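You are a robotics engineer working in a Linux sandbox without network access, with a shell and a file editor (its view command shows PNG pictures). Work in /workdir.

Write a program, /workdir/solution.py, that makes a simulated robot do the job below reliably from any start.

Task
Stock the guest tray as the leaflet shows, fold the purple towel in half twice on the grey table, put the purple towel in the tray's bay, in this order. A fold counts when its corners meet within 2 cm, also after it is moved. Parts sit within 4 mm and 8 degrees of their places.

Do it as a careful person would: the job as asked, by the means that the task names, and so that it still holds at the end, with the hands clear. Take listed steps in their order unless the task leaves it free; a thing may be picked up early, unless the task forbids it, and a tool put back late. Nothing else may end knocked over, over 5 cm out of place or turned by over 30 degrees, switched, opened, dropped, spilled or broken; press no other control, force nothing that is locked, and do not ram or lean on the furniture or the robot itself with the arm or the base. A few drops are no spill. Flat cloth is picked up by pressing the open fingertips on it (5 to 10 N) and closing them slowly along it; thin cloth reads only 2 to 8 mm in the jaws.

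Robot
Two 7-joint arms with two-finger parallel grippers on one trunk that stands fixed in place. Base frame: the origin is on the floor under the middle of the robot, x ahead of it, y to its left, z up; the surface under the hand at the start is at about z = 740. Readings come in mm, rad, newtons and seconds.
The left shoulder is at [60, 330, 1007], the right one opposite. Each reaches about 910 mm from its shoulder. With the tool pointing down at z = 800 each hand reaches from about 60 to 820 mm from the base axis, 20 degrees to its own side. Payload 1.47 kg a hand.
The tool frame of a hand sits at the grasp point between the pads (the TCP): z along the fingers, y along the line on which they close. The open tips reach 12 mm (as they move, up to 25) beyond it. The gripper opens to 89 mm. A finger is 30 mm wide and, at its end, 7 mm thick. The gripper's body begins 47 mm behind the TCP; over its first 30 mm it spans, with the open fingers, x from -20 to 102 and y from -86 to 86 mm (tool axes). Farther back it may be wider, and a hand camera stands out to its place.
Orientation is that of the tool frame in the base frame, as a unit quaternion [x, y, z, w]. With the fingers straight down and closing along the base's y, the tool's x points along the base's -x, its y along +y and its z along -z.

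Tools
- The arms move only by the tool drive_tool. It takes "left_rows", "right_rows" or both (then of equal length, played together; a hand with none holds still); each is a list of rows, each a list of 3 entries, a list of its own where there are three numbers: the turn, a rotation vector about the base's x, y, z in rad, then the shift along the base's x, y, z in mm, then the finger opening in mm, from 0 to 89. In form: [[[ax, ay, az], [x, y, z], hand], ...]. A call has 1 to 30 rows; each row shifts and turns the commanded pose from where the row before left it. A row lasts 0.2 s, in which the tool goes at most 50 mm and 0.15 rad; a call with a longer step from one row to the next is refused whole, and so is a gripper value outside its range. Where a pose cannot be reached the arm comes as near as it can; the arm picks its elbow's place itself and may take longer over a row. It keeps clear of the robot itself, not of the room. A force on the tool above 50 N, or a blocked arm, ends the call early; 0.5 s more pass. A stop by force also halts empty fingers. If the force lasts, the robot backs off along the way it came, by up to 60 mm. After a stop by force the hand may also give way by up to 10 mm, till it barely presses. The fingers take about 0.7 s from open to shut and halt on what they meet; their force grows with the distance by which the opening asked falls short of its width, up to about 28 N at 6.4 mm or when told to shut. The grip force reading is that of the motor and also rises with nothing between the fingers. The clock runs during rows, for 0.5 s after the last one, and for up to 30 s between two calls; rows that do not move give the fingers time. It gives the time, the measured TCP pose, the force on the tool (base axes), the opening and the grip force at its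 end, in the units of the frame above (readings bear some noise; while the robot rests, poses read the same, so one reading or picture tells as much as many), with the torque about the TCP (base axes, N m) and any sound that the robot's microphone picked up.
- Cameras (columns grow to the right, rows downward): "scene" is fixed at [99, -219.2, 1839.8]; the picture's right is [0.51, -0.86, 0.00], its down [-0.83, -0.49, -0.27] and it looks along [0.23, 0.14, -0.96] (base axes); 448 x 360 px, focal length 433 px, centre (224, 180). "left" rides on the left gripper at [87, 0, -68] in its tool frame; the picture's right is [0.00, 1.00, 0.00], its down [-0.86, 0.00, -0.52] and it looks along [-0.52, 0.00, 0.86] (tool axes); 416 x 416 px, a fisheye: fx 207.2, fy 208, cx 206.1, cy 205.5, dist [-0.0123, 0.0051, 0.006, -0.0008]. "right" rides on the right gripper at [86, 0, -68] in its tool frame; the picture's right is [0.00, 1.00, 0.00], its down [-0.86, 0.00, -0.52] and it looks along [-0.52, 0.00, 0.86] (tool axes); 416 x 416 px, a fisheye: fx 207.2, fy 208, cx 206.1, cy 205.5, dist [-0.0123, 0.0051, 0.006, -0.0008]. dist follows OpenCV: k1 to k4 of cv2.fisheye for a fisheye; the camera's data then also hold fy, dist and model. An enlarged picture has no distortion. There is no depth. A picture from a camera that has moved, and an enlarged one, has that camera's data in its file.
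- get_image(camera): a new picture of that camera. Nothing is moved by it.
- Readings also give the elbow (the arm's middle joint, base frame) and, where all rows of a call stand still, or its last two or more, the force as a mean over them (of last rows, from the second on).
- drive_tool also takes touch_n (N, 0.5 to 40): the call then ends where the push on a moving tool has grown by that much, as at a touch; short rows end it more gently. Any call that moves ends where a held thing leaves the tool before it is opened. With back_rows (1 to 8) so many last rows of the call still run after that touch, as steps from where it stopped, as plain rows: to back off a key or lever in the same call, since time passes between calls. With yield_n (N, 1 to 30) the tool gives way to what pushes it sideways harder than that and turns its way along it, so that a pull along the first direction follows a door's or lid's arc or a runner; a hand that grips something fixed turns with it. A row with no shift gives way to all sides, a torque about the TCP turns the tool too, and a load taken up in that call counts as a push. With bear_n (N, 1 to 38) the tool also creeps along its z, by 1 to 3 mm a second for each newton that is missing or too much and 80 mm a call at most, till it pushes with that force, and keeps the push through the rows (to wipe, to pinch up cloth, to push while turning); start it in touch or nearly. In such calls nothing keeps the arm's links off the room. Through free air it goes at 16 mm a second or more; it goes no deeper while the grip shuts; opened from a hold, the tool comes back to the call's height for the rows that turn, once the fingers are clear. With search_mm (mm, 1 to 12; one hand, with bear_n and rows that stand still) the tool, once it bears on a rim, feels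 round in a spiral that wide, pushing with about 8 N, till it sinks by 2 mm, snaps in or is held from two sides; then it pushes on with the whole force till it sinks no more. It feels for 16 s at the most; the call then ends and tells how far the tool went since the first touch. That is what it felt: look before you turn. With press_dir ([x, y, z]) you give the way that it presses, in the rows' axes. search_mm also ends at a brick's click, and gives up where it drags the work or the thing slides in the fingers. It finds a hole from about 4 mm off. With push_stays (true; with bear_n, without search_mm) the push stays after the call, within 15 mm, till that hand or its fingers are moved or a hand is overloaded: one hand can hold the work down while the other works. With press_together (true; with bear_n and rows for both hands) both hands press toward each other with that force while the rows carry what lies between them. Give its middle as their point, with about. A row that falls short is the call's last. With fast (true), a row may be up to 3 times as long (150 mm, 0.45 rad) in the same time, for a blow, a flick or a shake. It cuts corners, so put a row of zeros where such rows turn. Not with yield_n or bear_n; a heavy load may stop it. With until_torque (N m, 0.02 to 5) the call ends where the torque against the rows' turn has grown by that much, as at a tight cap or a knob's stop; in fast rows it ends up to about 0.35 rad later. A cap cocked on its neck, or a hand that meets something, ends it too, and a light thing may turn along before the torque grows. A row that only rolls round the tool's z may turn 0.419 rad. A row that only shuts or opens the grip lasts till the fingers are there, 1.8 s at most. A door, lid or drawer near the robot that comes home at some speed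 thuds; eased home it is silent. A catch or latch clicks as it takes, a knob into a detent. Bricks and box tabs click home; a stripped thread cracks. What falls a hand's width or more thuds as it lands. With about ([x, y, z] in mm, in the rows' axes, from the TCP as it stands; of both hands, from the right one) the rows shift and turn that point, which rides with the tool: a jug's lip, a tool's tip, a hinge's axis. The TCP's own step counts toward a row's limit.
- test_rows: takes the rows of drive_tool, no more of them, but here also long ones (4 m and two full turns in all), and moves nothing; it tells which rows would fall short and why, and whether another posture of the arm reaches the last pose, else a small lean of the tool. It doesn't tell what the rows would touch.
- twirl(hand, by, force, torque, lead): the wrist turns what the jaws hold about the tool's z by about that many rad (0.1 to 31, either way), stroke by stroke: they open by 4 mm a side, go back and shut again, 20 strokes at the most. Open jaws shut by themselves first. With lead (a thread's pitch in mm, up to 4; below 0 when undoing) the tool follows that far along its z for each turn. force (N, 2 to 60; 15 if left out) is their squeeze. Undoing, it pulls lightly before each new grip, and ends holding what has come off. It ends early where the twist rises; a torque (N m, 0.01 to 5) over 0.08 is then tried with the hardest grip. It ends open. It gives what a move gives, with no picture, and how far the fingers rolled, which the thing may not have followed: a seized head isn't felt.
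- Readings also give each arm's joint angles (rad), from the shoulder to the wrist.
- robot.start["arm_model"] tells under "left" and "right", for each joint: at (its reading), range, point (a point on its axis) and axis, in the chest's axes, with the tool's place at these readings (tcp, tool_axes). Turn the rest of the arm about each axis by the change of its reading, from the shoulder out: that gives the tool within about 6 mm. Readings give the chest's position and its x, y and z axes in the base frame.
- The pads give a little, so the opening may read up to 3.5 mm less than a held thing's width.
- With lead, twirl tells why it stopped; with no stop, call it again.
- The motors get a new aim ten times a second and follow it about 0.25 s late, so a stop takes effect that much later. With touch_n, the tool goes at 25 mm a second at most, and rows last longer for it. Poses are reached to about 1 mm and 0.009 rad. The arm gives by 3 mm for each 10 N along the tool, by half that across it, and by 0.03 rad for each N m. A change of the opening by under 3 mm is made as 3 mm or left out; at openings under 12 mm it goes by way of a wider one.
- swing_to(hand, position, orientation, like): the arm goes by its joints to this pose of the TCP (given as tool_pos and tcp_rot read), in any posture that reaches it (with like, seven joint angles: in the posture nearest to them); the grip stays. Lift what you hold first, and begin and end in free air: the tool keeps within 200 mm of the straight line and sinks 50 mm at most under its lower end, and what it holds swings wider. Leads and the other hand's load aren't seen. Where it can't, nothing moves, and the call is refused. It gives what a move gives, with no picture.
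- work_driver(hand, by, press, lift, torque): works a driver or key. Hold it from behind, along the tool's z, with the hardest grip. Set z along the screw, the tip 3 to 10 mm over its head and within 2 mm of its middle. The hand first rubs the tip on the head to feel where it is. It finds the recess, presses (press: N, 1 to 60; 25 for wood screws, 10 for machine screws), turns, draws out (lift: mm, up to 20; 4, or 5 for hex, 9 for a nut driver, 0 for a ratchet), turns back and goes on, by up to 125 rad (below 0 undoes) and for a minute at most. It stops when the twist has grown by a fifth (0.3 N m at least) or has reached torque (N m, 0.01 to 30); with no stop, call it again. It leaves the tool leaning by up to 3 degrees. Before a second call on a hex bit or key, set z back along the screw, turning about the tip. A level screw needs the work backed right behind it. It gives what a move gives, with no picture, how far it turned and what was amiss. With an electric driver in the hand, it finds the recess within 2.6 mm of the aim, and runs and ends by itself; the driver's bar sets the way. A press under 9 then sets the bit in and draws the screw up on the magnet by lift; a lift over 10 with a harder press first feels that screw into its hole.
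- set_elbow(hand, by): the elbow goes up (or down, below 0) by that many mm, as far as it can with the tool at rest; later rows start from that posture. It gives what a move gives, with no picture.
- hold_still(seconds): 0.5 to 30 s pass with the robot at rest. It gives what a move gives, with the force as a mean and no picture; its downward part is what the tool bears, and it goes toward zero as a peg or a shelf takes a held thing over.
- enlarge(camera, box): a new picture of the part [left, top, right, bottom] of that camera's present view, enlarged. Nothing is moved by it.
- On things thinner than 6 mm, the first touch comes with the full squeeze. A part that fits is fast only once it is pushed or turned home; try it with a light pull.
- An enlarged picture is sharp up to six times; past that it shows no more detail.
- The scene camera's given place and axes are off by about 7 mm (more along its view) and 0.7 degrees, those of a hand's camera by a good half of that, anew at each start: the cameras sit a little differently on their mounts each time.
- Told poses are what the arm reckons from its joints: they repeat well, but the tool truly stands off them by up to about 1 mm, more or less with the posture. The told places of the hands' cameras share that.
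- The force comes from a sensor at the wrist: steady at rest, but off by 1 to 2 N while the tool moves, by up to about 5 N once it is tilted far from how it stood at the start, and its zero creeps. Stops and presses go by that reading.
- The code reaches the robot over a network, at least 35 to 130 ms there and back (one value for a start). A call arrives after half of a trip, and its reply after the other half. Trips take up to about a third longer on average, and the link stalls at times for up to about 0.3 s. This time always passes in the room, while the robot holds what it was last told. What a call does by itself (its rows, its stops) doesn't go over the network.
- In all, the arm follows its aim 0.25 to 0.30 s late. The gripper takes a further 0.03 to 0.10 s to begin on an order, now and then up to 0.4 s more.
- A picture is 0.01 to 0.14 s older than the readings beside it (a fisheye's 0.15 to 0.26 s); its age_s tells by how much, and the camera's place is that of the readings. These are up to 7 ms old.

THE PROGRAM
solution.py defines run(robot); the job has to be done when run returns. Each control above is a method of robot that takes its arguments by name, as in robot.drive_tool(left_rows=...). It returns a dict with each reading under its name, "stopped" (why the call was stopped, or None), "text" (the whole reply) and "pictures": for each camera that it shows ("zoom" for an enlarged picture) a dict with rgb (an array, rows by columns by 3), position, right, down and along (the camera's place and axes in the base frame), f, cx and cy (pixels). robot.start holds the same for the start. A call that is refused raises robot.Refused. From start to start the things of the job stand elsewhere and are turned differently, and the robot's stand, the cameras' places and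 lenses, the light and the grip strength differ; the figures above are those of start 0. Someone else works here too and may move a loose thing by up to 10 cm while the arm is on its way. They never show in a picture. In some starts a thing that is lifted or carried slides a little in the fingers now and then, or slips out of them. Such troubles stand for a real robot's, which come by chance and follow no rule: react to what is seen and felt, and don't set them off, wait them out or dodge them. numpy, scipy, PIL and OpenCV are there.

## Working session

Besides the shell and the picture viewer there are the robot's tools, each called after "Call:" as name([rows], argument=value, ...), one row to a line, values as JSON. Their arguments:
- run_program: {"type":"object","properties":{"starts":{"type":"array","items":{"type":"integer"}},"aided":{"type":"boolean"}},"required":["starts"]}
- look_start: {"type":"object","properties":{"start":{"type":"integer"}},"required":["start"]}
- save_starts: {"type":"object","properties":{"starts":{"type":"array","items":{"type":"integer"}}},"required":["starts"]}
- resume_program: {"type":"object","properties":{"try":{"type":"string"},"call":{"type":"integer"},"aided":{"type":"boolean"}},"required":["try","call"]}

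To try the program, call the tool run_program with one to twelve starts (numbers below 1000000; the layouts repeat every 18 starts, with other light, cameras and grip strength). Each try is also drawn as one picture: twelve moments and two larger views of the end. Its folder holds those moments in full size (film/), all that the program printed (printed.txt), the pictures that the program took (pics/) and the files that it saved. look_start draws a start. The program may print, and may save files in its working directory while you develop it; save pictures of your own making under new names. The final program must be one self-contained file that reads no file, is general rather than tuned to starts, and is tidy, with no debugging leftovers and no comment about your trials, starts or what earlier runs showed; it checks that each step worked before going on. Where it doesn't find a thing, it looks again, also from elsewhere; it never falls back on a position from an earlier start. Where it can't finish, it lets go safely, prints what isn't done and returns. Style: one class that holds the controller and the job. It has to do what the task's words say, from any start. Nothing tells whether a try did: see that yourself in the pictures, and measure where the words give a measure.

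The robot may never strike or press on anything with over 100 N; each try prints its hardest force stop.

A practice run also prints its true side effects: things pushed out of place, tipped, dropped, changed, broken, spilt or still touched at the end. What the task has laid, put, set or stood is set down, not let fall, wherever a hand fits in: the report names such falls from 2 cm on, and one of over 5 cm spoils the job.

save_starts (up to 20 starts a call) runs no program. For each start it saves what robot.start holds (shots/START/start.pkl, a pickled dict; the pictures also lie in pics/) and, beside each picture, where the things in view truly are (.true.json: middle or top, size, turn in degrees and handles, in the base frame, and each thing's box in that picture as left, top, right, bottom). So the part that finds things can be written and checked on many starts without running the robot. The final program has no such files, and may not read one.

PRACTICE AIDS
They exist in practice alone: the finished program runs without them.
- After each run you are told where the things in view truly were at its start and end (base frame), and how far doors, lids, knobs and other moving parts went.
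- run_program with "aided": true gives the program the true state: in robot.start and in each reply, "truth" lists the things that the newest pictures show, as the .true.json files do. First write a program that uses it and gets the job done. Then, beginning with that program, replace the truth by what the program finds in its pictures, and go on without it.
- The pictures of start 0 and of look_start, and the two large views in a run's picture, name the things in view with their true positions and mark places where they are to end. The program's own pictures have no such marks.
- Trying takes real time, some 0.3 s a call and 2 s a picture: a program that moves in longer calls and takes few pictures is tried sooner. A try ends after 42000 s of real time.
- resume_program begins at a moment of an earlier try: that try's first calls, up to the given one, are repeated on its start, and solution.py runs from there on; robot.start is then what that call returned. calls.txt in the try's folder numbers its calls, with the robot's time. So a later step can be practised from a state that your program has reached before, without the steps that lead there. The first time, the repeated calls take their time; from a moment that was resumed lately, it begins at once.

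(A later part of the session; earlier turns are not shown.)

```bash
cd /workdir; cat src/d_plan.py src/e_cloth.py
```

```text
# ---------------------------------------------------------------------------------------- planning

SHOULDERS = {"left": np.array([60.0, 330, 1007]), "right": np.array([60.0, -330, 1007])}
# Where the tools wait and where they look over the table from, and which way their cameras stand out.
PARKING = {"left": (300, 480, 60), "right": (340, -540, 0)}
SURVEY = {"left": ((400, 330, -90), (363, 400, 0), (363, 230, 0), (363, 60, 0), (400, 140, 90), (400, 350, 90)),
          "right": ((440, -150, 90), (430, -340, 90), (400, -400, 0), (430, -480, -90), (430, -300, -90),
                    (450, -100, -90))}
PARTS_ZONE = ((410, 240), (230, 400))
TRAY_ZONE = ((430, -400), (260, 340))
TABLE_ZONE = ((430, -20), (260, 660))
# How far below its top a flat part is gripped.
GRIP_DEPTH = {"dish": 10, "rack": 7, "soap": 16}
# How much poorer the hold is on a flat part's ends than on its long sides.
END_GRIP_COST = {"dish": 9, "rack": 5, "soap": 1.5}
# The height above the table that the fingertips keep over the rim round a flat part's seat.
TIP_FLOOR = {"dish": 26, "rack": 38.5, "soap": 38.5}
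# How far a part may be from its seat, sideways, in height and in angle.
PLAY = {name: np.array([3.2, 4, 0.11] if name in ("rack", "soap") else [4.5, 4.5, 0.12]) for name in PARTS}
# How much more is allowed before a part that has been put right is handled again.
LENIENCE = 1.35
# Where a part that meets the rim of its seat is tried, along the closing line and across it.
NUDGES = ((0, 0, 0), (1.9, 0, 0), (-1.9, 0, 0), (0, 1.9, 0), (0, -1.9, 0))
# The height above which nothing stands but the leaflet.
CLEAR = TABLE + 108


def pointing_down(position, camera_heading, lean=(0, 0, 0)):
    return frame(position, turn(lean) @ turn(UP * camera_heading) @ np.diag([1.0, -1, -1]))


def backed(pose, by):
    return pose @ frame(UP * -by)


def bearing(hand, position):
    return heading(position - SHOULDERS[hand])


def posture(hand, pose):
    """A tool's lean, and its swivel, which is 0 when the camera points away from the shoulder."""
    lean = arc_between(-UP, pose[:3, 2])
    return lean, wrap(heading(turn(-lean) @ pose[:3, 0]) - bearing(hand, pose[:3, 3]))


def wrist_offset(hand, pose):
    """Where the wrist stands from the shoulder, seen from above."""
    return (backed(pose, 250)[:3, 3] - SHOULDERS[hand])[:2]


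def handy_joints(hand, pose):
    """Joint angles near the best posture for a tool pose; the left elbow leans inward, away from the wall."""
    aim, swivel = bearing(hand, pose[:3, 3]), posture(hand, pose)[1]
    stretch = np.clip((np.linalg.norm(wrist_offset(hand, pose)) - 360) / 200, -0.5 * (hand == "left"), 1.3)
    if hand == "right":
        return np.array([aim - 0.4, 1.2 * stretch - 0.4, 0.4, 2.3 - 0.9 * stretch, 0.15 - 0.6 * stretch, 1.2, -swivel])
    forward, sideways = 0.75 * stretch - 0.25, 0.7
    roll = np.arctan2(sideways, -forward)
    return np.array([-aim - roll, -np.hypot(forward, sideways), roll, 2.3 - 0.9 * stretch, sideways, 1.2, swivel])


def solve_joints(model, chest, pose, angles):
    """The joint angles, close to some first ones, that bring an arm's tool to a pose."""
    for _ in range(12):
        link, points, axes = chest, [], []
        for point, axis, angle in zip(model["point"], unit(model["axis"]), angles - model["at"]):
            points.append(outward(link, point))
            axes.append(link[:3, :3] @ axis)
            link = link @ frame(point, turn(axis * angle)) @ inverse(frame(point))
        tool = link @ frame(model["tcp"], np.transpose(model["tool_axes"]))
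        slopes = np.c_[np.cross(axes, tool[:3, 3] - points) / 1000, axes].T
        step = np.linalg.pinv(slopes, 0.01) @ np.r_[(pose - tool)[:3, 3] / 1000, turn_between(tool, pose)]
        angles = angles + step / max(1, np.abs(step).max() / 0.4)
    return np.clip(angles, *np.transpose(model["range"]))


def glide(hand, start, end, count):
    """Poses on a straight line, turning the way round that the wrist allows."""
    (lean, swivel), (last_lean, last_swivel) = posture(hand, start), posture(hand, end)
    poses = []
    for share in np.linspace(0, 1, count + 1)[1:]:
        position = start[:3, 3] + share * (end - start)[:3, 3]
        poses.append(pointing_down(position, bearing(hand, position) + swivel + share * (last_swivel - swivel),
                                   lean + share * (last_lean - lean)))
    return poses


def strain(hand, pose):
    """How awkward a tool pose is for an arm; infinite if it is out of reach, or would turn an elbow to the wall."""
    lean, swivel = posture(hand, pose)
    wrist = wrist_offset(hand, pose)
    reach, tilt = np.linalg.norm(wrist), np.linalg.norm(lean)
    nearest, most_tilt, twist = (238, 0.65, swivel - 0.45) if hand == "left" else (0, 1.3, swivel)
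    if max(abs(swivel), abs(twist)) > 2.75 or not nearest < reach < 690 or tilt > most_tilt:
        return np.inf
    leaning_in = max(0, pose[:2, 2] @ wrist / reach)
    return ((twist / 2.4) ** 4 + tilt + 3 * tilt ** 2 + max(0, (reach - 620) / 50, (265 - reach) / 15) ** 2
            + leaning_in * max(0, 450 - reach) / 25)


@lru_cache(None)
def gripper_points(opening):
    blocks = gripper_blocks(opening)
    tips = list(product(range(-12, 13, 4), (-opening / 2 - 4, opening / 2 + 4), [fingertip(opening)]))
    return np.concatenate([surface_points(blocks[:4], 36), surface_points(blocks[4:], 16), tips])


def forearm_points(pose):
    """How far to either side the forearm may bulge out above a tool."""
    return backed(pose, 250)[:3, 3] + [[0, 125, 50], [0, -125, 50]]


def gaps(points, things):
    """The distance from each point to the nearest thing, as far as it is under 50 mm."""
    nearest = np.full(len(points), 50.0)
    for thing in things:
        local = inward(thing.pose, points)
        near = (np.abs(local) < thing.shape.half + 50).all(1)
        nearest[near] = np.minimum(nearest[near], distance(thing.shape.blocks, local[near]))
    return nearest


def crowding(pose, opening, things):
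    """How little room the gripper has at a pose; infinite if it would touch something."""
    local = gripper_points(round(opening))
    points, allowance = outward(pose, local), 5 * (local[:, 2] < -20)
    if gaps(forearm_points(pose), things).min() < 0:
        return np.inf
    floor = np.minimum(points[:, 2] - TABLE, gaps(points, [thing for thing in things if thing.name in GROUNDS]))
    side = (gaps(points, [thing for thing in things if thing.name not in GROUNDS]) - allowance / 2).min()
    if (floor - allowance).min() < 1 or side < 1.5:
        return np.inf
    return 4 * max(0, 1 - side / 14) ** 2


def grip(point, closing, down, pitch, width, depth):
    """A tool pose, pitched about its closing line, whose fingers shut on a width and reach past a point."""
    approach = turn(closing * pitch) @ down
    reach = (depth - 15 * abs(np.sin(pitch))) / np.cos(pitch)
    rotation = np.c_[np.cross(closing, approach), closing, approach]
    return frame(point + approach * (reach - fingertip(width)), rotation)


def grips(thing):
    """Ways to take a part as it lies: the tool's pose, the width met, the most room round it and a cost."""
    pose, half, found = thing.pose, thing.shape.half, []
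    if thing.name in FLAT:
        top = outward(pose, UP * half[2])
        pitches = (0, 0.2, -0.2, 0.4, -0.4)
        for axis, way, aside, pitch, share in product((1, 0), (1, -1), (0, 9, -9), pitches, (1, 0.7)):
            width, depth = 2 * half[axis], share * GRIP_DEPTH[thing.name]
            if share == 1 or abs(pitch) < 0.3:
                take = grip(top + aside * pose[:3, 1 - axis], way * pose[:3, axis], -pose[:3, 2], pitch, width, depth)
                cost = 0.08 * abs(aside) + 8 * abs(pitch) + 8 * (1 - share) + END_GRIP_COST[thing.name] * (axis == 0)
                found.append((take, width, 89 - width, cost))
        if thing.name == "rack":
            found += [(grip(top, way * pose[:3, 0], -pose[:3, 2], 0, 30, 4), 30, 3.5, 9) for way in (1, -1)]
    elif pose[2, 2] > 0.7:
        point, width = outward(pose, UP * (26 if thing.name == "mug" else 14)), 2 * half[0]
        for yaw, pitch in product(np.radians(np.arange(0, 360, 15)), (0, 0.4, -0.4)):
            closing = unit(np.cross(pose[:3, 2], turn(UP * yaw)[0]))
            found.append((grip(point, closing, -pose[:3, 2], pitch, width, 11 + 12 * abs(pitch)), width, 16, 0))
    else:
        point, width = outward(pose, UP * 8), 2 * half[0]
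        for pitch, way, roll in product((-0.35, 0, 0.35, 0.6, 0.8, 1.0), (1, -1), (0, 0.3, -0.3)):
            down = turn(pose[:3, 2] * roll) @ -UP
            closing, depth = way * unit(np.cross(pose[:3, 2], down)), min(half[0] - 3.5, 20) - 20 * abs(roll)
            found.append((grip(point, closing, down, way * pitch, width, depth), width, 16, 25 * abs(roll)))
    return found


def turns_of(name, pose, alike=True):
    """A pose turned about its upright; if alike, only as the part's symmetry makes it look the same."""
    step = 180 if alike and name in FLAT else 15
    return [pose @ frame(rotation=turn(UP * yaw)) for yaw in np.radians(np.arange(0, 360, step))]


def nearest_turn(name, goal, pose):
    """Of the poses that a part's symmetry makes the same as a goal, the one nearest to a pose."""
    if name in FLAT:
        return min(turns_of(name, goal), key=lambda each: np.linalg.norm(turn_between(pose, each)))
    return frame(goal[:3, 3], turn(arc_between(pose[:3, 2], goal[:3, 2])) @ pose[:3, :3])


def misfit(name, pose, goal):
    """How far a part is from a goal, sideways, in height and in angle, its symmetry set aside."""
    error = (pose - goal)[:3, 3]
    angle = np.linalg.norm(turn_between(pose, nearest_turn(name, goal, pose)))
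    return np.array([np.hypot(*error[:2]), abs(error[2]), angle])


def free_spots(thing, things, shunned):
    """A few standing poses for a part on clear ground that both hands reach, the best first.

    shunned gives poses to stay away from, each with a distance.
    """
    name, half = thing.name, thing.shape.half
    lying = name in ROUND and thing.pose[2, 2] < 0.7
    under = circle(np.hypot(half[0], half[2 if lying else 1]) + 7, TABLE + 15)
    standing = [other for other in things if other.name not in ("board", "towel")]
    # The towel keeps a lying bottle from rolling, but is a poor floor for a standing one.
    on_towel = -3 if lying else 1 if name in FLAT else 3
    rated, spots = [], []
    for x, y in product(range(330, 511, 15), range(-150, 261, 15)):
        heights = ground_height(under + [x, y, 0], things) - TABLE
        room = gaps(under + [x, y, 0], standing).min()
        reach = max(np.hypot(x - shoulder[0], y - shoulder[1]) for shoulder in SHOULDERS.values())
        if np.ptp(heights) < (5 if name in FLAT else 1) and heights.max() < 10 and room > 7 and reach < 660:
            cost = (np.ptp(heights) / 2 + (heights.max() == 4) * on_towel + (50 - room) / 10
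                    + np.hypot(x - 410, y - 40) / 120)
            rated.append((cost, (x, y, TABLE + heights.max() + half[2])))
    for _, place in sorted(rated):
        if len(spots) < 4 and all(np.linalg.norm(pose[:3, 3] - place) > apart for pose, apart in shunned):
            spots.append(frame(place))
            shunned = [*shunned, (spots[-1], 50)]
    return spots


def placings(plan, place, others, direct):
    """Ways to set down in its seat, or at a free spot, what a hand holds as planned, the best first.

    A round part that is held too squarely to be stood up is laid down again, its top toward the right arm.
    """
    options, goals, extra = [], turns_of(plan.name, place, direct), 0 if direct else 4
    if direct and plan.name in FLAT:
        others = [other for other in others if other.name not in FLAT]
    lay = not direct and plan.name in ROUND and plan.hold[2, 2] > (-0.7 if plan.hand == "left" else -0.3)
    if lay:
        lying = levelled(plan.name, frame(place[:3, 3], pointing_down(UP, 0)[:3, :3] @ plan.hold[:3, :3]), others)
        goals, extra = [frame(lying[:3, 3], goal[:3, :3] @ lying[:3, :3]) for goal in goals], 14
    for goal in sorted(goals, key=lambda goal: strain(plan.hand, goal @ inverse(plan.hold)))[:16]:
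        put = goal @ inverse(plan.hold)
        cost = strain(plan.hand, put) + 0.15 * abs(posture(plan.hand, put)[1] - posture(plan.hand, plan.take)[1])
        if np.isfinite(cost):
            cost += crowding(shifted(put, UP * 3), plan.width + plan.slack / 2, others)
        if np.isfinite(cost):
            cost += plan.cost + extra + 2 * lay * goal[:3, 2] @ unit((goal[:3, 3] - SHOULDERS["right"]) * [1, 1, 0])
            options.append(SimpleNamespace(**{**vars(plan), "cost": cost, "goal": goal, "put": put, "direct": direct}))
    return sorted(options, key=lambda option: option.cost)


def takings(hand, thing, others, failed):
    """Ways for a hand to take a part, the best first; tool poses that have failed before count against theirs."""
    options, grounds = [], [other for other in others if other.name in GROUNDS]
    for take, width, room, cost in grips(thing):
        cost += strain(hand, take)
        if np.isfinite(cost):
            cost, slack = min((cost + crowding(take, width + slack, others) + (16 - slack) / 6, slack)
                              for slack in {min(16, room), min(10, room)})
        if np.isfinite(cost) and np.isfinite(crowding(shifted(take, UP), width, grounds)):
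            cost += 3 * sum(close_to(take, each, 20) for each in failed)
            options.append(SimpleNamespace(name=thing.name, hand=hand, cost=cost, take=take, width=width, slack=slack,
                                           hold=inverse(take) @ thing.pose))
    return sorted(options, key=lambda option: option.cost)


def raised(pose, plan=None, spare=0):
    """A tool pose, lifted if need be until the gripper and what it holds pass over everything."""
    points = gripper_points(50)
    if plan:
        points = np.r_[points, outward(plan.hold, box_corners(SHAPES[plan.name].half))]
    return shifted(pose, UP * max(0, CLEAR + spare - outward(pose, points)[:, 2].min()))


def route(hand, start, end, plan=None):
    """Poses that lead up, across and down from one pose to another."""
    across = glide(hand, raised(start, plan), raised(end, plan), 5)
    return [raised(pose, plan) for pose in (start, *across)] + [end]


# The room that the hands need between the flat towel and other things.
TOWEL_ROOM = {"board": 12, "tray": 30, "leaflet": 30}
# By the towel's number of layers: how high it may lie.
THICKNESS = {1: 9, 2: 17, 4: 32}
# The least width that the jaws read when they hold all its layers.
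HELD = {1: 2.2, 2: 6.4, 4: 8.8}
# Where the folds take hold, ahead and to the left of the corner that moves, and where they lay that hold, from the
# corner that it is to meet. The far edge is laid a little to the left, as it takes the shorter way round next time.
NEAR_FOLD = {"left": ((-35, -25, 0), (43, -19.5, 0)), "right": ((-35, 25, 0), (40, 39, 0))}
LEFT_FOLD = ((75, 50, 0), (75.5, -45, 0))
FOLDED_SIZE = (173, 130)
# The folded towel is scooped up along its diagonal, at this offset from where its four corners meet.
DIAGONAL = np.array([0.8, -0.6, 0])
SCOOP = np.array([54.0, -38, 0])
SCOOP_OPENING = 79
CARRYING_LEAN = 0.2
# How far along the diagonal and how high the fingertips go, to lift it without dragging and to lay it flat again.
LIFTING = ((16, 27), (34, 55), (44, 150))
LAYING = ((120, 170), (105, 140), (63, 82), (22, 44), (0, 32))


def towel_lack(pose, things, brink):
    """How much room the flat towel lacks at a pose: for the fingers, the cameras and the bent left arm."""
    length, width, _ = 2 * SHAPES["towel"].half
    edges = outward(pose, along(rim(length, width, 4), 20)[0])
    cameras = outward(pose, ground_grid((0, 0), (length / 2 - 13, width / 2 + 87), 20, 70).reshape(-1, 3))
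    reach = np.linalg.norm((outward(pose, [[43 - length / 2, width / 2 - 15, 0]]) - SHOULDERS["left"])[:, :2], axis=1)
    lacks = [brink + 2 - edges[:, 0], 5 - gaps(cameras, things), 312 - reach]
    lacks += [TOWEL_ROOM.get(thing.name, 30) - gaps(edges, [thing]) for thing in things]
    return np.linalg.norm(np.maximum(np.concatenate(lacks), 0), 4)


def towel_spot(towel, things, brink):
    """Where the flat towel should lie to be folded, or None if it lies well enough."""
    sides = [thing for thing in things if thing.name != "leaflet"]
    spot = min((frame((brink + 6 + towel.shape.half[0], y, TABLE)) for y in range(-300, 300, 4)),
               key=lambda pose: towel_lack(pose, sides, brink) + abs((pose - towel.pose)[1, 3]) / 40)
    return spot if towel_lack(towel.pose, things, brink) > towel_lack(spot, things, brink) + 7 else None


def room_spot(towel, tool, opening, things, brink):
    """Where the folded towel should lie for the right hand to have room at a pose on it, or None if it has."""
    gripper = outward(tool, gripper_points(opening))
    tips = gripper[gripper[:, 2] < TABLE + 12]
    edges = outward(towel.pose, along(rim(SHAPES["towel"].half[0], towel.size[1], 4), 20)[0])

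    def lack(shift):
        lacks = [9 - gaps(gripper + shift, things), 3 - gaps(edges + shift, things),
                 brink + 8 - (tips + shift)[:, 0], brink - (edges + shift)[:, 0]]
        return np.concatenate(lacks).max()

    def cost(shift):
        far = max(np.linalg.norm((towel.corners[0] + shift - SHOULDERS["right"])[:2]) - 600, 0)
        return max(lack(shift), 0) + max(lack(0.8 * shift), 0) / 2 + np.linalg.norm(shift) / 25 + far / 8

    best = min((turn(UP * angle) @ [length, 0, 0]
                for angle, length in product(np.radians(np.arange(-105, 106, 15)), range(20, 151, 15))), key=cost)
    return shifted(towel.pose, best) if lack(np.zeros(3)) > max(lack(best), 0) + 3 else None


def pinching(tip, direction, side, lean, opening=0):
    """The tool pose that has a fingertip at a point, the other finger being behind it along a direction.

    The fingers lean into that direction, and the camera stands out to its left (side 1) or right (-1).
    """
    tool = pointing_down(tip, heading(direction) + side * np.pi / 2, np.cross(direction, UP) * lean)
    return shifted(backed(tool, fingertip(opening)), -opening / 2 * (direction * np.cos(lean) + UP * np.sin(lean)))


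def closing(opening):
    """Openings that shut the jaws slowly."""
    return [*np.arange(11.4, opening - 3, 3.4)[::-1], 0, 0]


def at_height(point, height):
    return np.array([*point[:2], TABLE + height])


def laying(tray, side, way):
    """Tool poses that trail the hanging towel into the bay, along it one way or the other, and their direction."""
    goal = tray @ frame(BAY, turn(UP * (way * np.pi / 2 + 0.07)))
    last, direction = outward(goal, SCOOP + [-79, 65, 0]), goal[:3, :3] @ DIAGONAL
    path = [pinching(last + direction * out + UP * up, direction, side, CARRYING_LEAN, 14) for out, up in LAYING]
    return path, direction
```

```bash
cd /workdir; sed -n 1,345p src/f_job.py
```

```text
# --------------------------------------------------------------------------------------------- job

# Words by which the reasons for a stop are told apart.
TOUCH, SLIP, ANY = "as much as was asked", "left the tool", ""


class GuestTrayJob:
    """Controls the robot and does the job. A step that goes wrong raises RuntimeError."""

    def __init__(self, robot):
        self.robot = robot
        self.reading = dict(robot.start)
        self.openings = dict.fromkeys(HANDS, 89.0)
        self.cameras = {hand: SimpleNamespace(correction=np.eye(4), grey=None, lens=None) for hand in HANDS}
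        self.things = {}
        self.seats = {}
        self.seated = set()
        self.brink = None
        self.load = None
        self.failed_takes = []
        self.slides = dict.fromkeys(THICKNESS, 0)
        self.troubles = (RuntimeError, robot.Refused)

    def work(self):
        steps = [("look over the table", self.prepare), ("stock the tray", self.stock_tray),
                 ("fold the towel", self.fold_towel), ("put the towel in the bay", self.stow_towel)]
        try:
            while steps:
                steps[0][1]()
                steps.pop(0)
        except self.troubles as trouble:
            print(f"Not done: {', '.join(name for name, _ in steps)} ({trouble}).")
        for hand in HANDS:
            try:
                self.let_go(hand)
                self.park(hand)
            except self.troubles as trouble:
                print(f"The {hand} hand is not parked ({trouble}).")

    # ------------------------------------------------------------------------------------- moving

    def pose(self, hand):
        return frame(self.reading[hand + "_tool_pos"], Rotation.from_quat(self.reading[hand + "_tcp_rot"]).as_matrix())

    def width(self, hand):
        return self.reading[hand + "_gripper_width"]

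    def is_at(self, hand, pose, slack=4):
        return close_to(self.pose(hand), pose, slack)

    def rows(self, paths, opening=None, step=45, swing=0.14):
        """Rows that lead the tools together through their lists of poses."""
        rows, last = {hand: [] for hand in paths}, {hand: self.pose(hand) for hand in paths}
        for index, poses in enumerate(zip(*paths.values())):
            moves = [(turn_between(last[hand], pose), (pose - last[hand])[:3, 3]) for hand, pose in zip(paths, poses)]
            count = 1 + int((np.linalg.norm(moves, axis=2) / [swing, step]).max())
            for hand, pose, move in zip(paths, poses, moves):
                grip = self.openings[hand] if opening is None else opening[index] if np.ndim(opening) else opening
                rows[hand] += [[*(np.array(move) / count).tolist(), float(grip)]] * count
                last[hand] = pose
        return rows

    def drive(self, paths, opening=None, step=45, awaited=TOUCH, **options):
        """Play paths; tells whether an awaited stop, such as a touch, ended them."""
        rows = self.rows(paths, opening, step)
        for first in range(0, len(next(iter(rows.values()))), 30):
            chunks = {hand: each[first:first + 30] for hand, each in rows.items()}
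            self.reading = self.robot.drive_tool(**{hand + "_rows": each for hand, each in chunks.items()}, **options)
            self.openings.update({hand: each[-1][2] for hand, each in chunks.items()})
            if self.reading["stopped"]:
                if awaited in self.reading["stopped"]:
                    return True
                raise RuntimeError(self.reading["stopped"])
        return False

    def set_grip(self, hand, opening):
        self.drive({hand: [self.pose(hand)] * 2}, opening)

    def swing(self, hand, pose):
        """Go to a pose in free air by the joints, into the arm's handiest posture."""
        start = self.robot.start
        chest = frame(start["chest position"], np.transpose(start["chest axes"]))
        angles = solve_joints(start["arm_model"][hand], chest, pose, handy_joints(hand, pose))
        self.reading = self.robot.swing_to(hand=hand, position=pose[:3, 3].tolist(), like=angles.tolist(),
                                           orientation=Rotation.from_matrix(pose[:3, :3]).as_quat().tolist())
        if self.reading["stopped"]:
            raise RuntimeError(self.reading["stopped"])

    def cross(self, hand, pose):
        """Swing to a pose; if no way to it is found, to one above it, or in two goes."""
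        higher, halfway = (shifted(each, UP * 40) for each in (pose, glide(hand, self.pose(hand), pose, 2)[0]))
        for stops in ([pose], [higher], [halfway, higher]):
            with suppress(self.robot.Refused):
                for stop in stops:
                    self.swing(hand, stop)
                return
        raise RuntimeError(f"the {hand} arm finds no way across")

    def travel(self, hand, end, opening=None, slack=4):
        """Go to a pose, passing over everything unless it is close by.

        The left arm crosses by its joints, which keeps its elbow off the wall; the right one only if it must.
        """
        load = self.load if self.load and self.load.hand == hand else None
        landing = [shifted(end, UP * 6), end, end]
        if self.is_at(hand, end, max(25, slack)):
            self.drive({hand: landing}, opening)
        elif hand == "right":
            self.drive({hand: route(hand, self.pose(hand), end, load)[:-1] + landing}, opening)
        if not self.is_at(hand, end, slack):
            self.drive({hand: [raised(self.pose(hand), load, 50)]}, opening)
            self.cross(hand, raised(end, load, 50))
            self.drive({hand: landing})
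        if not self.is_at(hand, end, slack):
            raise RuntimeError(f"the {hand} arm falls short")

    def station(self, x, y, angle, z):
        """A pose above the table, with room left between the arm and the wall."""
        limit = self.things["walls"].pose[1, 3] - 130 if "walls" in self.things else 300
        return pointing_down((x, min(y, limit), z), np.radians(angle))

    def park(self, hand):
        pose = self.station(*PARKING[hand], 1040)
        if not self.is_at(hand, pose, 30):
            self.travel(hand, pose, 89)

    def use(self, hand):
        """Get the other hand out of this one's way."""
        self.park(HANDS[hand == "left"])

    def let_go(self, hand):
        """Set down what a hand still holds, open it and lift it clear."""
        if self.openings[hand] < self.width(hand) - 2:
            pose = self.pose(hand)
            self.drive({hand: [shifted(pose, UP * min(0, TABLE + 27 - pose[2, 3]))]}, step=3, awaited=ANY, touch_n=3)
            self.set_grip(hand, min(89, self.width(hand) + 12))
        if self.load and self.load.hand == hand:
            name, below, self.load = self.load.name, self.pose(hand) @ self.load.hold, None
            if name in PARTS:
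                self.things[name].pose = levelled(name, below, self.others(name))
        self.drive({hand: [raised(self.pose(hand))]}, step=25)

    def can_do(self, plan, poses, margin=0):
        """Whether the arm reaches some poses in turn and keeps off the leaflet, the walls and the other hand."""
        path, last = [], self.pose(plan.hand)
        for pose in poses:
            path, last = path + route(plan.hand, last, pose, plan), pose
        points = np.concatenate([np.r_[outward(pose, gripper_points(50)), forearm_points(pose)] for pose in path])
        rows = self.rows({plan.hand: path}, step=999, swing=9)[plan.hand]
        other = self.pose(HANDS[plan.hand == "left"])
        return (gaps(points, [self.things["leaflet"], self.things["walls"]]).min() > -margin
                and np.linalg.norm((points - other[:3, 3])[:, :2], axis=1).min() > 70 - margin
                and "every row is in reach" in self.robot.test_rows(**{plan.hand + "_rows": rows})["text"])

    # ------------------------------------------------------------------------------------ looking

    def look(self, hand, thing=None, margin=15):
        """A wide view from a hand, or one enlarged round a thing."""
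        camera, tool = self.cameras[hand], self.pose(hand)
        if thing is None:
            reply = self.robot.get_image(camera=hand)
        else:
            pixels = project(SimpleNamespace(**{**vars(camera.lens), "tool": tool}),
                             outward(thing.pose, box_corners(thing.shape.half + [margin, margin, 0])))
            half = np.clip(np.ptp(pixels, axis=0).max() / 2, 36, 150)
            middle = np.clip((pixels.min(0) + pixels.max(0)) / 2, half, len(camera.lens.room) - half)
            reply = self.robot.enlarge(camera=hand, box=[int(edge) for edge in (*(middle - half), *(middle + half))])
        view = make_view(next(iter(reply["pictures"].values())), camera, tool, self.width(hand))
        camera.lens = camera.lens or view
        if self.load and self.load.name == "bundle":
            view.room *= cv2.dilate(colour_map(view, "towel"), np.ones((9, 9))) < 0.5
        return view

    def others(self, name):
        return [thing for thing in self.things.values() if thing.name != name]

    def note(self, thing):
        """Take note of where a thing is; what sits in the tray goes with it, or is struck off if it has left."""
        if thing.name == "tray" and self.seated:
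            move = thing.pose @ inverse(self.things["tray"].pose)
            for name in self.seated:
                self.things[name].pose = move @ self.things[name].pose
        if thing.name in self.seated and not self.sits(thing):
            self.seated.remove(thing.name)
        self.things[thing.name] = thing

    def survey(self):
        """Wide views of the whole table, by hand."""
        views = {hand: [] for hand in HANDS}
        for stations in zip(*SURVEY.values()):
            for hand, station in zip(HANDS, stations):
                self.travel(hand, self.station(*station, 935), 89, 10)
            for hand in HANDS:
                views[hand].append(self.look(hand))
        return views

    def look_around(self, hand, place, close=()):
        """Wide views of a place from three sides, and enlarged ones of some things."""
        offset = place[:2] - SHOULDERS[hand][:2]
        x, y = SHOULDERS[hand][:2] + unit(offset) * np.clip(np.linalg.norm(offset), 300, 600)
        views = []
        for swivel in np.array([80, 0, -80]) * (1 if posture(hand, self.pose(hand))[1] > 0 else -1):
            pose = self.station(min(x, 500), y, np.degrees(heading(offset)) + swivel, 950)
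            self.travel(hand, raised(pose, self.load), None if self.load else 89, 50)
            views += [self.look(hand, thing) for thing in (None, *close)]
        return views

    def search(self, name, hand):
        """Find a thing again: round where it was, and if that leaves doubt all over the table."""
        pose, others = self.things[name].pose, self.others(name)
        hints = [pose, self.seat(name)] if name in self.seats else [pose]
        if not self.load and abs(pose[1, 3] - 20) > 130:
            hand = "left" if pose[1, 3] > 0 else "right"
        self.use(hand)
        views = self.look_around(hand, pose[:3, 3])
        thing = find(name, views, (pose[:2, 3], 170), others, hints)
        if thing.rating < PLAIN and not self.load:
            thing = best_of([thing, find(name, sum(self.survey().values(), []), TABLE_ZONE, others, hints)])
        elif name in PARTS and not beside(self.things["tray"], thing.pose[:3, 3], 0):
            self.measure_tray(hand, "tray", views, SURE)
        if thing.rating < SURE:
            raise RuntimeError(f"the {name} is not to be seen")
        self.note(thing)

    def prepare(self):
        """Bring the arms into a handy posture, true the cameras and find everything."""
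        self.cross("right", pointing_down((400, -380, 1000), 0))
        self.cross("left", pointing_down((400, 290, 1000), -np.pi / 2))
        self.note(find_walls([self.look("left")]))
        views = self.survey()
        for hand in HANDS:
            calibrate_on_fingers(views[hand])
        everywhere = views["left"] + views["right"]
        self.note(find_walls(views["left"]))
        for name in ("tray", *ROUND, "soap", "dish", "rack", "board"):
            hand, zone = ("right", TRAY_ZONE) if name == "tray" else ("left", PARTS_ZONE)
            thing = find(name, views[hand], zone, self.others(name))
            if thing.rating < SURE:
                thing = best_of([thing, find(name, everywhere, TABLE_ZONE, self.others(name))])
            self.note(thing)
            if thing.rating < SURE:
                self.search(name, hand)
            if name == "tray":
                self.note(find_leaflet(everywhere, self.things["tray"]))
        for hand, names in (("right", ["tray"]), ("left", [*ROUND, "soap", "rack"])):
            fit([self.things[name] for name in names], views[hand], list(self.things.values()), (2, 1.5, 1),
                LEVEL_DOUBT if hand == "right" else FREE_DOUBT, camera=self.cameras[hand])
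        self.brink = find_brink(everywhere)
        self.seats = find_seats(self.things["tray"], views["right"])
        self.note(find_towel(everywhere, 6) or make_thing("towel", frame([*TABLE_ZONE[0], TABLE])))
        for name in PARTS:
            thing = refit_resting(name, self.things[name].pose, views["left"], self.others(name))
            if thing.rating > SURE:
                self.note(thing)

    # ----------------------------------------------------------------------------------- stocking

    def stock_tray(self):
        for lenience in (1.1, 1.2, LENIENCE):
            for name in PARTS:
                self.stock(name)
            self.inspect(lenience)
            if self.seated == set(PARTS):
                return
        raise RuntimeError(f"out of place: {', '.join(set(PARTS) - self.seated)}")

    def stock(self, name):
        """Bring a part into its seat, by way of a free spot where the right hand can't do it at once."""
        last, hand, moving, lost = "it does not sit right", "right", name, False
        for attempt in range(11):
            plan = None
            try:
                if lost:
                    self.let_go(hand)
                    self.search(moving, hand)
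                if name in self.seated or self.sits(self.things[name], min(1 + attempt / 15, LENIENCE)):
                    return self.seated.add(name)
                moving, lost = name, False
                plan = self.plan(name, True) or self.plan_room(name)
                hand, moving = plan.hand, plan.name
                if self.pick(plan):
                    if not (plan.direct and self.put(True)):
                        self.put(False)
                    self.check(hand, moving)
            except self.troubles as trouble:
                if lost and "not to be seen" in str(last):
                    raise
                last, lost = trouble, True
                self.failed_takes += [plan.take] if plan else []
        if lost or name not in self.seated:
            raise RuntimeError(f"the {name} is not in its place: {last}")

    def inspect(self, lenience=LENIENCE):
        """Look at the stocked tray from three sides, strike off what has left its seat and give the views."""
        self.use("right")
        views = self.look_around("right", self.things["tray"].pose[:3, 3], [self.things["soap"]])
        tray = refit("tray", self.things["tray"].pose, views, self.others("tray"))
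        if tray.rating > SURE:
            self.note(tray)
        else:
            self.search("tray", "right")
        for name in ("soap", *ROUND):
            thing = refit_expected(name, self.seat(name), views, self.others(name), [np.eye(4)])
            if thing.rating < SURE or not self.sits(thing, lenience):
                self.search(name, "right")
        return views

    def seat(self, name):
        return self.things["tray"].pose @ self.seats[name]

    def sits(self, thing, lenience=1.0):
        return (misfit(thing.name, thing.pose, self.seat(thing.name)) <= lenience * PLAY[thing.name]).all()

    def plan(self, name, to_seat, shunned=()):
        """The best way to take a part and to set it down in its seat or at a free spot, or None."""
        others, shunned = self.others(name), [*shunned, (self.things[name].pose, 50)]
        takes = [take for hand in HANDS for take in takings(hand, self.things[name], others, self.failed_takes)[:10]]
        plans = [plan for take in takes if to_seat and take.hand == "right"
                 for plan in placings(take, self.seat(name), others, True)[:2]]
        spots = free_spots(self.things[name], others, shunned)
        for spot in spots or [None]:
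            if spot is not None:
                plans += [plan for take in takes for plan in placings(take, spot, others, False)[:1]]
            for plan in sorted(plans, key=lambda plan: plan.cost)[:20]:
                self.use(plan.hand)
                if self.can_do(plan, [plan.take, plan.put]):
                    plan.spots = spots
                    return plan
            plans = []
        return None

    def plan_room(self, name):
        """A plan to move away a loose part that keeps the hands from another."""
        thing = self.things[name]
        apart = {other: np.linalg.norm((self.things[other].pose - thing.pose)[:2, 3])
                 for other in set(PARTS) - self.seated - {name}}
        for other in sorted(apart, key=apart.get):
            plan = apart[other] < 140 and self.plan(other, False, [(thing.pose, 150)])
            if plan:
                return plan
        raise RuntimeError("no way to take it")

    def pick(self, plan):
```

```bash
cd /workdir; sed -n 346,700p src/f_job.py; cat dev/t58.py; cat dev/ed.py
```

```text
        """Take a part after a close look; tells whether it still lay as the plan supposed."""
        hand, name = plan.hand, plan.name
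        self.travel(hand, shifted(backed(plan.take, 20), UP * 40), plan.width + plan.slack)
        before = self.things[name]
        thing = refit_resting(name, before.pose, [self.look(hand, before)], self.others(name))
        if thing.rating < SURE:
            raise RuntimeError(f"the {name} is gone")
        self.note(thing)
        take = nearest_turn(name, thing.pose, before.pose) @ inverse(plan.hold)
        if (misfit(name, thing.pose, before.pose) > (6, 6, 0.14)).any():
            return False
        self.drive({hand: [shifted(backed(take, 20), UP * 20)]})
        if self.drive({hand: [backed(take, 20), take]}, step=4, touch_n=5) and not self.is_at(hand, take):
            raise RuntimeError(f"the fingers met something at the {name}")
        self.set_grip(hand, plan.width - 10)
        if not self.feels(plan):
            raise RuntimeError(f"the {name} is not between the fingers")
        self.load, self.seated = plan, self.seated - {name}
        self.drive({hand: [shifted(self.pose(hand), UP * 25)]}, step=12)
        return True

    def feels(self, plan):
        """Whether the shut jaws read the width of the part that they should hold."""
        return abs(self.width(plan.hand) - plan.width + 1) <= 4

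    def measure_load(self, with_tray):
        """See how the held part sits in the fingers and, from the same place, where the tray is."""
        load, tool = self.load, self.pose(self.load.hand)
        expected = make_thing(load.name, tool @ load.hold)
        views = [self.look(load.hand, expected, 25)]
        thing = refit_held(load.name, expected.pose, views, self.others(load.name), tool)
        if thing.rating < SURE and not self.feels(load):
            raise RuntimeError(f"the {load.name} has left the hand")
        self.note(thing if thing.rating > SURE else expected)
        load.hold = inverse(tool) @ self.things[load.name].pose
        if with_tray:
            self.measure_tray(load.hand, "deck", views)

    def measure_tray(self, hand, outline, views, plain=0.5):
        """See from here where the tray is; if that is in doubt, look from elsewhere too."""
        here, views = self.pose(hand), views + [self.look(hand)]
        seen = refit(outline, self.things["tray"].pose, views, self.others("tray"))
        # A mere glimpse can confirm the tray's place, but not correct it.
        glimpse = seen.rating * seen.seen < 140
        if seen.rating < plain or glimpse and not close_to(seen.pose, self.things["tray"].pose, 4):
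            self.search("tray", hand)
            self.travel(hand, here)
            seen = refit(outline, self.things["tray"].pose, views, self.others("tray"))
        if seen.rating > plain and not glimpse:
            self.note(SimpleNamespace(**{**vars(self.things["tray"]), "pose": seen.pose, "rating": seen.rating}))

    def put(self, direct):
        """Lower the held part into its seat, or else at a free spot; tells whether it went down."""
        load, name, hand = self.load, self.load.name, self.load.hand
        entry = 18 if direct and name in ("rack", *ROUND) else 6
        for _ in range(6):
            load.take, others = self.pose(hand), self.others(name)
            places = [self.seat(name)] if direct else load.spots
            plan = next((plan for place in places for plan in placings(load, place, others, direct)[:6]
                         if self.can_do(plan, [plan.put], 12)), None)
            if not plan:
                break
            self.travel(hand, shifted(plan.put, UP * (entry + 14)))
            self.measure_load(direct)
            goal = nearest_turn(name, self.seat(name) if direct else plan.goal, self.things[name].pose)
            sideways, _, angle = misfit(name, self.things[name].pose, goal)
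            if sideways < 5 and angle < 0.12 and self.lower(goal, entry, direct):
                return True
        if not direct:
            raise RuntimeError(f"no room to set the {name} down")
        return False

    def lower(self, goal, entry, direct):
        """Lower the held part to a goal until it touches, and let go if it is down."""
        load, hand = self.load, self.load.hand
        put = goal @ inverse(load.hold)
        tips = outward(put, gripper_points(round(load.width)))[:, 2].min()
        drop = max(0, TABLE + TIP_FLOOR.get(load.name, 0) * direct - tips)
        limit = put[2, 3] + drop + (3 if direct and load.name == "dish" else 7)
        snug = direct and load.name in ("dish", *ROUND)
        for nudge in NUDGES if snug else NUDGES[:1]:
            aim = shifted(put, turn(UP * heading(put[:3, 1])) @ nudge)
            above, below = shifted(aim, UP * (entry + 5)), shifted(aim, UP * (drop or -2 - 4 * (not direct)))
            for _ in range(2):
                if not self.is_at(hand, above, 0.8):
                    self.drive({hand: [above, above]}, step=10)
            self.drive({hand: [below]}, step=1.5, touch_n=3.5)
            if snug and self.pose(hand)[2, 3] > limit:
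                self.drive({hand: [shifted(below, -UP * 2)]}, step=1, touch_n=7)
            if self.pose(hand)[2, 3] <= limit:
                break
            self.drive({hand: [above]}, step=10)
        else:
            return False
        self.set_grip(hand, load.width + load.slack / 2)
        self.load, self.things[load.name].pose = None, goal
        self.seated |= {load.name} if direct else set()
        self.drive({hand: [backed(self.pose(hand), 20), shifted(backed(self.pose(hand), 20), UP * 40)]}, step=15)
        return True

    def check(self, hand, name):
        """Look at a part that was set down, and at the tray if it is to sit there."""
        self.set_grip(hand, 89)
        views = [self.look(hand, self.things[name], 25)]
        if name in self.seated:
            self.measure_tray(hand, "deck", views)
        pose = self.things[name].pose
        tilts = [pose @ frame(UP * 4, turn(lean)) @ inverse(pose)
                 for lean in ([0, 0, 0], [0.2, 0, 0], [-0.2, 0, 0], [0, 0.15, 0], [0, -0.15, 0])]
        thing = refit_expected(name, pose, views, self.others(name), tilts)
        if thing.rating < SURE:
            raise RuntimeError(f"the {name} is not where it was set down")
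        self.note(thing)

    # -------------------------------------------------------------------------------------- towel

    def look_at_towel(self):
        """Find the towel from both sides, and tell how many times it is folded."""
        for _ in range(3):
            pose = self.things["towel"].pose
            x, y = np.clip(pose[:2, 3], (340, -250), (500, 200))
            for hand, side in sorted(zip(HANDS, (1, -1)), key=lambda pair: pair[1] * (self.pose(pair[0])[1, 3] - y)):
                self.travel(hand, self.station(x, y + 105 * side, 90 * side, 935), 89, 30)
            views = [self.look(hand) for hand in HANDS]
            towel = find_towel(views, 5) or find_towel(sum(self.survey().values(), []), 5)
            if not towel:
                raise RuntimeError("the towel is not to be seen")
            shares = towel.size / (2 * SHAPES["towel"].half[:2])
            folds = int((shares < 0.75).sum())
            towel = find_towel(views, 5 + 4 * folds) or towel
            for near, view in enumerate(views):
                side = find_towel([view], 5 + 4 * folds)
                if side and np.linalg.norm(side.corners[near] - towel.corners[near]) < 18:
                    towel.corners[near] = side.corners[near]
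            if folds:
                # Its white stripe may lie along the crease, so the middle is reckoned from the near edge.
                towel.pose[:2, 3] = (towel.corners[:2].mean(0) + towel.pose[:3, 0] * SHAPES["towel"].half[0] / 2)[:2]
            self.note(towel)
            if np.linalg.norm((towel.pose - pose)[:2, 3]) < 40:
                break
        return folds

    def fold_towel(self):
        last = "it does not lie right"
        for _ in range(12):
            try:
                folds = self.look_at_towel()
                if folds == 2:
                    if np.abs(self.things["towel"].size - FOLDED_SIZE).max() > 15:
                        print("Not done well: the towel is folded twice, but its corners do not meet.")
                    return
                (self.fold_left if folds else self.fold_near)()
            except self.troubles as trouble:
                last = trouble
                for hand in HANDS:
                    self.let_go(hand)
        raise RuntimeError(f"the towel is not folded: {last}")

    def slide_towel(self, spot, layers):
        """Press lightly on the towel and slide it to a spot with more room, if there is one; tells whether it did."""
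        towel, others, opening = self.things["towel"], self.others("towel"), 50 if layers == 1 else 0
        if spot is None or self.slides[layers] >= 3:
            return False
        self.slides[layers] += 1
        way = inward(towel.pose, spot[:3, 3])[:2]
        lead = way / max(15, np.abs(way).max()) * (towel.size / 2 - 60)
        point = outward(towel.pose, [*lead, min(THICKNESS[layers], 22) + fingertip(opening)])
        move = spot @ inverse(towel.pose)
        options = [(hand, pointing_down(point, yaw)) for hand in HANDS for yaw in np.arange(4) * np.pi / 2]
        hand, start = min(options, key=lambda option: 3 * (layers > 1 and option[0] == "left") + sum(
            strain(option[0], pose) + crowding(pose, opening, others) for pose in (option[1], move @ option[1])))
        self.use(hand)
        self.travel(hand, start, opening)
        self.drive({hand: [start] * 5 + [move @ start] * 2}, step=8, bear_n=4)
        self.drive({hand: [shifted(self.pose(hand), UP * 40)]}, step=20)
        towel.pose = spot
        return True

    def make_room(self, tool, opening, layers):
        """Slide the folded towel if the right hand lacks room at a pose on it; tells whether it did."""
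        spot = room_spot(self.things["towel"], tool, opening, self.others("towel"), self.brink)
        return self.slide_towel(spot, layers)

    def fingertip_place(self, hand, direction):
        """Where the fingertip is that is foremost along a direction."""
        pose, width = self.pose(hand), self.width(hand)
        return outward(pose, [0, np.sign(pose[:3, 1] @ direction) * width / 2, fingertip(width)])

    def pinch(self, grips, direction, opening, lean, layers):
        """Press on the towel with one finger, and sweep a ridge up against it with the other, along a direction.

        grips gives for each hand the first finger's place and its camera's side.
        """
        openings = [opening] * 7 + closing(opening)
        paths = {hand: [pinching(at_height(place, THICKNESS[layers]), direction, side, lean, max(each, 8))
                        for each in openings] for hand, (place, side) in grips.items()}
        self.approach({hand: path[0] for hand, path in paths.items()}, opening, layers)
        self.drive(paths, openings, bear_n=7)
        self.check_hold(grips, layers)

    def scoop(self, hand, place, direction, side):
        """Press on the folded towel with one finger, and sweep its corners up with the other along the table."""
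        start = pinching(at_height(place, THICKNESS[4]), direction, side, 0.12, SCOOP_OPENING)
        self.approach({hand: start}, SCOOP_OPENING, 4)
        self.drive({hand: [start] * 10}, bear_n=9, push_stays=True)
        tip = self.fingertip_place(hand, direction)
        openings = [SCOOP_OPENING] * 4 + closing(SCOOP_OPENING)
        leans = np.arcsin(np.clip(tip[2] - TABLE - 2, 8, 20) / np.maximum(openings, 60))
        self.drive({hand: [pinching(tip, direction, side, lean, max(each, 8)) for lean, each in zip(leans, openings)]},
                   openings, bear_n=9)
        self.check_hold([hand], 4)

    def approach(self, poses, opening, layers):
        """Bring the open fingers down to the towel, and see that it still lies where it did."""
        for hand, pose in poses.items():
            self.travel(hand, shifted(pose, UP * 50), opening)
        self.drive({hand: [pose] * 2 for hand, pose in poses.items()}, step=20)
        views = [self.look(hand) for hand in poses]
        if towel_misfit(self.things["towel"], views, THICKNESS[layers] + 5) > {1: 160, 2: 100, 4: 300}[layers]:
            raise RuntimeError("the towel has moved")

    def check_hold(self, hands, layers):
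        if min(self.width(hand) for hand in hands) < HELD[layers]:
            raise RuntimeError("the towel is not between the fingers")

    def release(self, sides, direction, lean, opening, floor, comb=28):
        """Open the jaws back from their foremost fingers, above a floor, and comb the held edge over with those."""
        paths = {}
        openings = np.arange(opening, max(self.width(hand) for hand in sides) + 3, -5.5)[::-1]
        for hand, side in sides.items():
            tip = self.fingertip_place(hand, direction)
            paths[hand] = [pinching([*tip[:2], max(tip[2], TABLE + floor + (each + 7) * np.sin(lean))],
                                    direction, side, lean, each) for each in openings]
        if self.drive(paths, openings, awaited=SLIP):
            self.drive({hand: path[-1:] * 3 for hand, path in paths.items()}, opening, step=15)
        self.drive({hand: [shifted(path[-1], UP * up - direction * comb) for up in (2, 90)]
                    for hand, path in paths.items()}, step=20)

    def turn_over(self, ends, direction, leans, rise):
        """Lead the pinched edge in an arc to where each hand's end and camera's side are given."""
        paths = {}
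        for hand, (end, side) in ends.items():
            start = backed(self.pose(hand), -fingertip(0))[:3, 3]
            paths[hand] = [pinching(start + (end - start) * (1 - np.cos(angle)) / 2 + UP * rise * np.sin(angle),
                                    direction, side, np.interp(angle, (0, np.pi), leans))
                           for angle in np.linspace(0, np.pi, 11)[1:]]
        # The last stretch is a call of its own, so that the elbows can make way for it.
        for stretch in (slice(8), slice(8, None)):
            self.drive({hand: path[stretch] for hand, path in paths.items()}, step=30)

    def fold_near(self):
        """Lay the far edge on the near one with both hands, unless room has to be made for that first."""
        towel = self.things["towel"]
        if self.slide_towel(towel_spot(towel, self.others("towel"), self.brink), 1):
            return
        axes, ahead, grips, ends = towel.pose[:3, :3], towel.pose[:3, 0], {}, {}
        for hand, side, near, far in zip(HANDS, (-1, 1), towel.corners, towel.corners[::-1]):
            grips[hand] = (far + axes @ NEAR_FOLD[hand][0], side)
            ends[hand] = (at_height(near + axes @ NEAR_FOLD[hand][1], 17), side)
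        self.pinch(grips, -ahead, 45, 0, 1)
        self.turn_over(ends, -ahead, (0, -0.1), 95)
        self.check_hold(HANDS, 1)
        self.release({"left": 1, "right": -1}, ahead, 0.1, 47, 7)
        towel.pose = shifted(towel.pose, -ahead * towel.size[0] / 4)

    def fold_left(self):
        """Lay the right edge on the left one, unless room has to be made for that first."""
        towel, hand = self.things["towel"], "right"
        near_left, near_right = towel.corners[:2]
        left = unit(near_left - near_right)
        axes = np.c_[np.cross(left, UP), left, UP]
        place, end = near_right + axes @ LEFT_FOLD[0], near_left + axes @ LEFT_FOLD[1]
        if self.make_room(pinching(at_height(place, 6), left, -1, 0.1, 60), 60, 2):
            return
        self.use(hand)
        self.pinch({hand: (place, -1)}, left, 60, 0.1, 2)
        self.turn_over({hand: (at_height(end, 30), -1)}, left, (0.1, -0.3), 70)
        self.check_hold([hand], 2)
        self.release({hand: 1}, -left, 0.3, 68, 14)
        towel.pose = shifted(towel.pose, left * 62)

    def stow_towel(self):
        last = "it does not lie in the bay"
        for _ in range(3):
            try:
                self.carry_towel()
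            except self.troubles as trouble:
                last = trouble
                self.let_go("right")
            towel = find_towel(self.inspect(), 22)
            off = np.abs(inward(self.things["tray"].pose, towel.pose[:3, 3]) - BAY)[:2] if towel else np.inf
            if np.all(off < (45, 55)):
                self.note(towel)
                return self.stock_tray() if self.seated != set(PARTS) else None
            if np.all(off < 110):
                break
            self.fold_towel()
        raise RuntimeError(f"the towel is not stowed: {last}")

    def carry_towel(self):
        """Scoop up the folded towel by its four corners, and trail it into the bay."""
        hand, others = "right", [thing for thing in self.others("towel") if thing.name != "tray"]
        while True:
            towel = self.things["towel"]
            place, direction = towel.corners[0] + towel.pose[:3, :3] @ SCOOP, towel.pose[:3, :3] @ DIAGONAL
            tool = pinching(at_height(place, 12), direction, -1, 0.12, SCOOP_OPENING)
            if not self.make_room(tool, SCOOP_OPENING, 4):
                break
            self.look_at_towel()

        def cost(side, way):
            path, _ = laying(self.things["tray"].pose, side, way)
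            poses = [pinching(at_height(place, 30), direction, side, CARRYING_LEAN), *path]
            # Its spine should not hang over the bottles.
            return sum(strain(hand, pose) / 3 + crowding(pose, 55, others) for pose in poses) + 0.5 * way

        side, way = min(product((-1, 1), repeat=2), key=lambda option: cost(*option))
        self.use(hand)
        self.scoop(hand, place, direction, side)
        self.load = SimpleNamespace(name="bundle", hand=hand, hold=frame(UP * 100))
        self.drive({hand: [shifted(self.pose(hand), direction * out + UP * up) for out, up in LIFTING]}, step=20)
        self.travel(hand, raised(laying(self.things["tray"].pose, side, way)[0][0], self.load))
        self.check_hold([hand], 4)
        self.measure_tray(hand, "tray", [], 0.42)
        path, direction = laying(self.things["tray"].pose, side, way)
        self.travel(hand, raised(path[0], self.load))
        self.drive({hand: path + path[-1:]}, step=15)
        self.load = None
        self.release({hand: side}, direction, 0.15, 55, 13, 0)


def run(robot):
    GuestTrayJob(robot).work()
exec(open('/workdir/dev/rp.py').read())
WALL={6:468,1:516,0:614,5:614,7:614,8:614,3:662,13:662,15:662}
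level=float(sys.argv[2]); runs=sys.argv[3:] or ['067_start%d'%n for n in range(72,84)]+['068_start%d'%n for n in(84,85,86,87,88,251)]
for run in runs[int(sys.argv[1])::2]:
    D=recs(run,13); C={h:SimpleNamespace(correction=np.eye(4),grey=None) for h in HANDS}; V={h:[] for h in HANDS}; T=D[-1]['truth']; rng=np.random.default_rng(0)
    for i,d in enumerate(D):
        p=dict(d['picture'])
        if level:
            g=level/d['grey'].mean(); x=np.asarray(p['rgb'])*g
            p['rgb']=np.clip(x+rng.normal(0,2.5*(g<1),x.shape),0,255).astype('u1')
        v=make_view(p,C[d['hand']],d['tool'],d['width'])
        if i: V[d['hand']].append(v)
    for h in HANDS: calibrate_on_fingers(V[h])
    ev=V['left']+V['right']; things={}; out=run[4:]; w=find_walls(V['left']).pose[1,3]-WALL.get(int(run.split('start')[1])%18,565)
    for name in ("tray", *ROUND, "soap", "dish", "rack", "board"):
        hand,zone=("right",TRAY_ZONE) if name=="tray" else ("left",PARTS_ZONE)
        f=find(name,V[hand],zone,list(things.values())); things[name]=f; e=np.linalg.norm((f.pose[:3,3]-T[NAMES[name]]['centre'])[:2])
        out+=' %s %.2f%s'%(name[:2],f.rating,'!!%d'%e if e>4.5 else '')
        if name=='tray': things['leaflet']=find_leaflet(ev,f)
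    tw=find_towel(ev,6); S=find_seats(things['tray'],V['right'])
    print(out,'| wall %d brink %d leaf %d towel %s cam %s'%(w,find_brink(ev)-T['grey table']['top'][0]+415,things['leaflet'].pose[0,3]-T['guest tray leaflet']['centre'][0]+96.5,np.abs(tw.corners-T['purple towel']['own_corners'])[:,:2].max().round() if tw else None,[int(C[h].correction[0,3]!=0) for h in HANDS]),[RINGS.index(tuple(S[n][:2,3])) for n in BOTTLES],flush=True)
def sub(f,a,b):
    s=open(f).read(); assert s.count(a)==1,(f,a,s.count(a)); open(f,'w').write(s.replace(a,b))
def between(f,a,b,new):
    s=open(f).read(); i=s.index(a); j=s.index(b,i); open(f,'w').write(s[:i]+new+s[j:])
A,B,C,D,P,E,F=['/workdir/src/'+n+'.py' for n in 'a_geometry b_models c_vision d_find d_plan e_cloth f_job'.split()]
```

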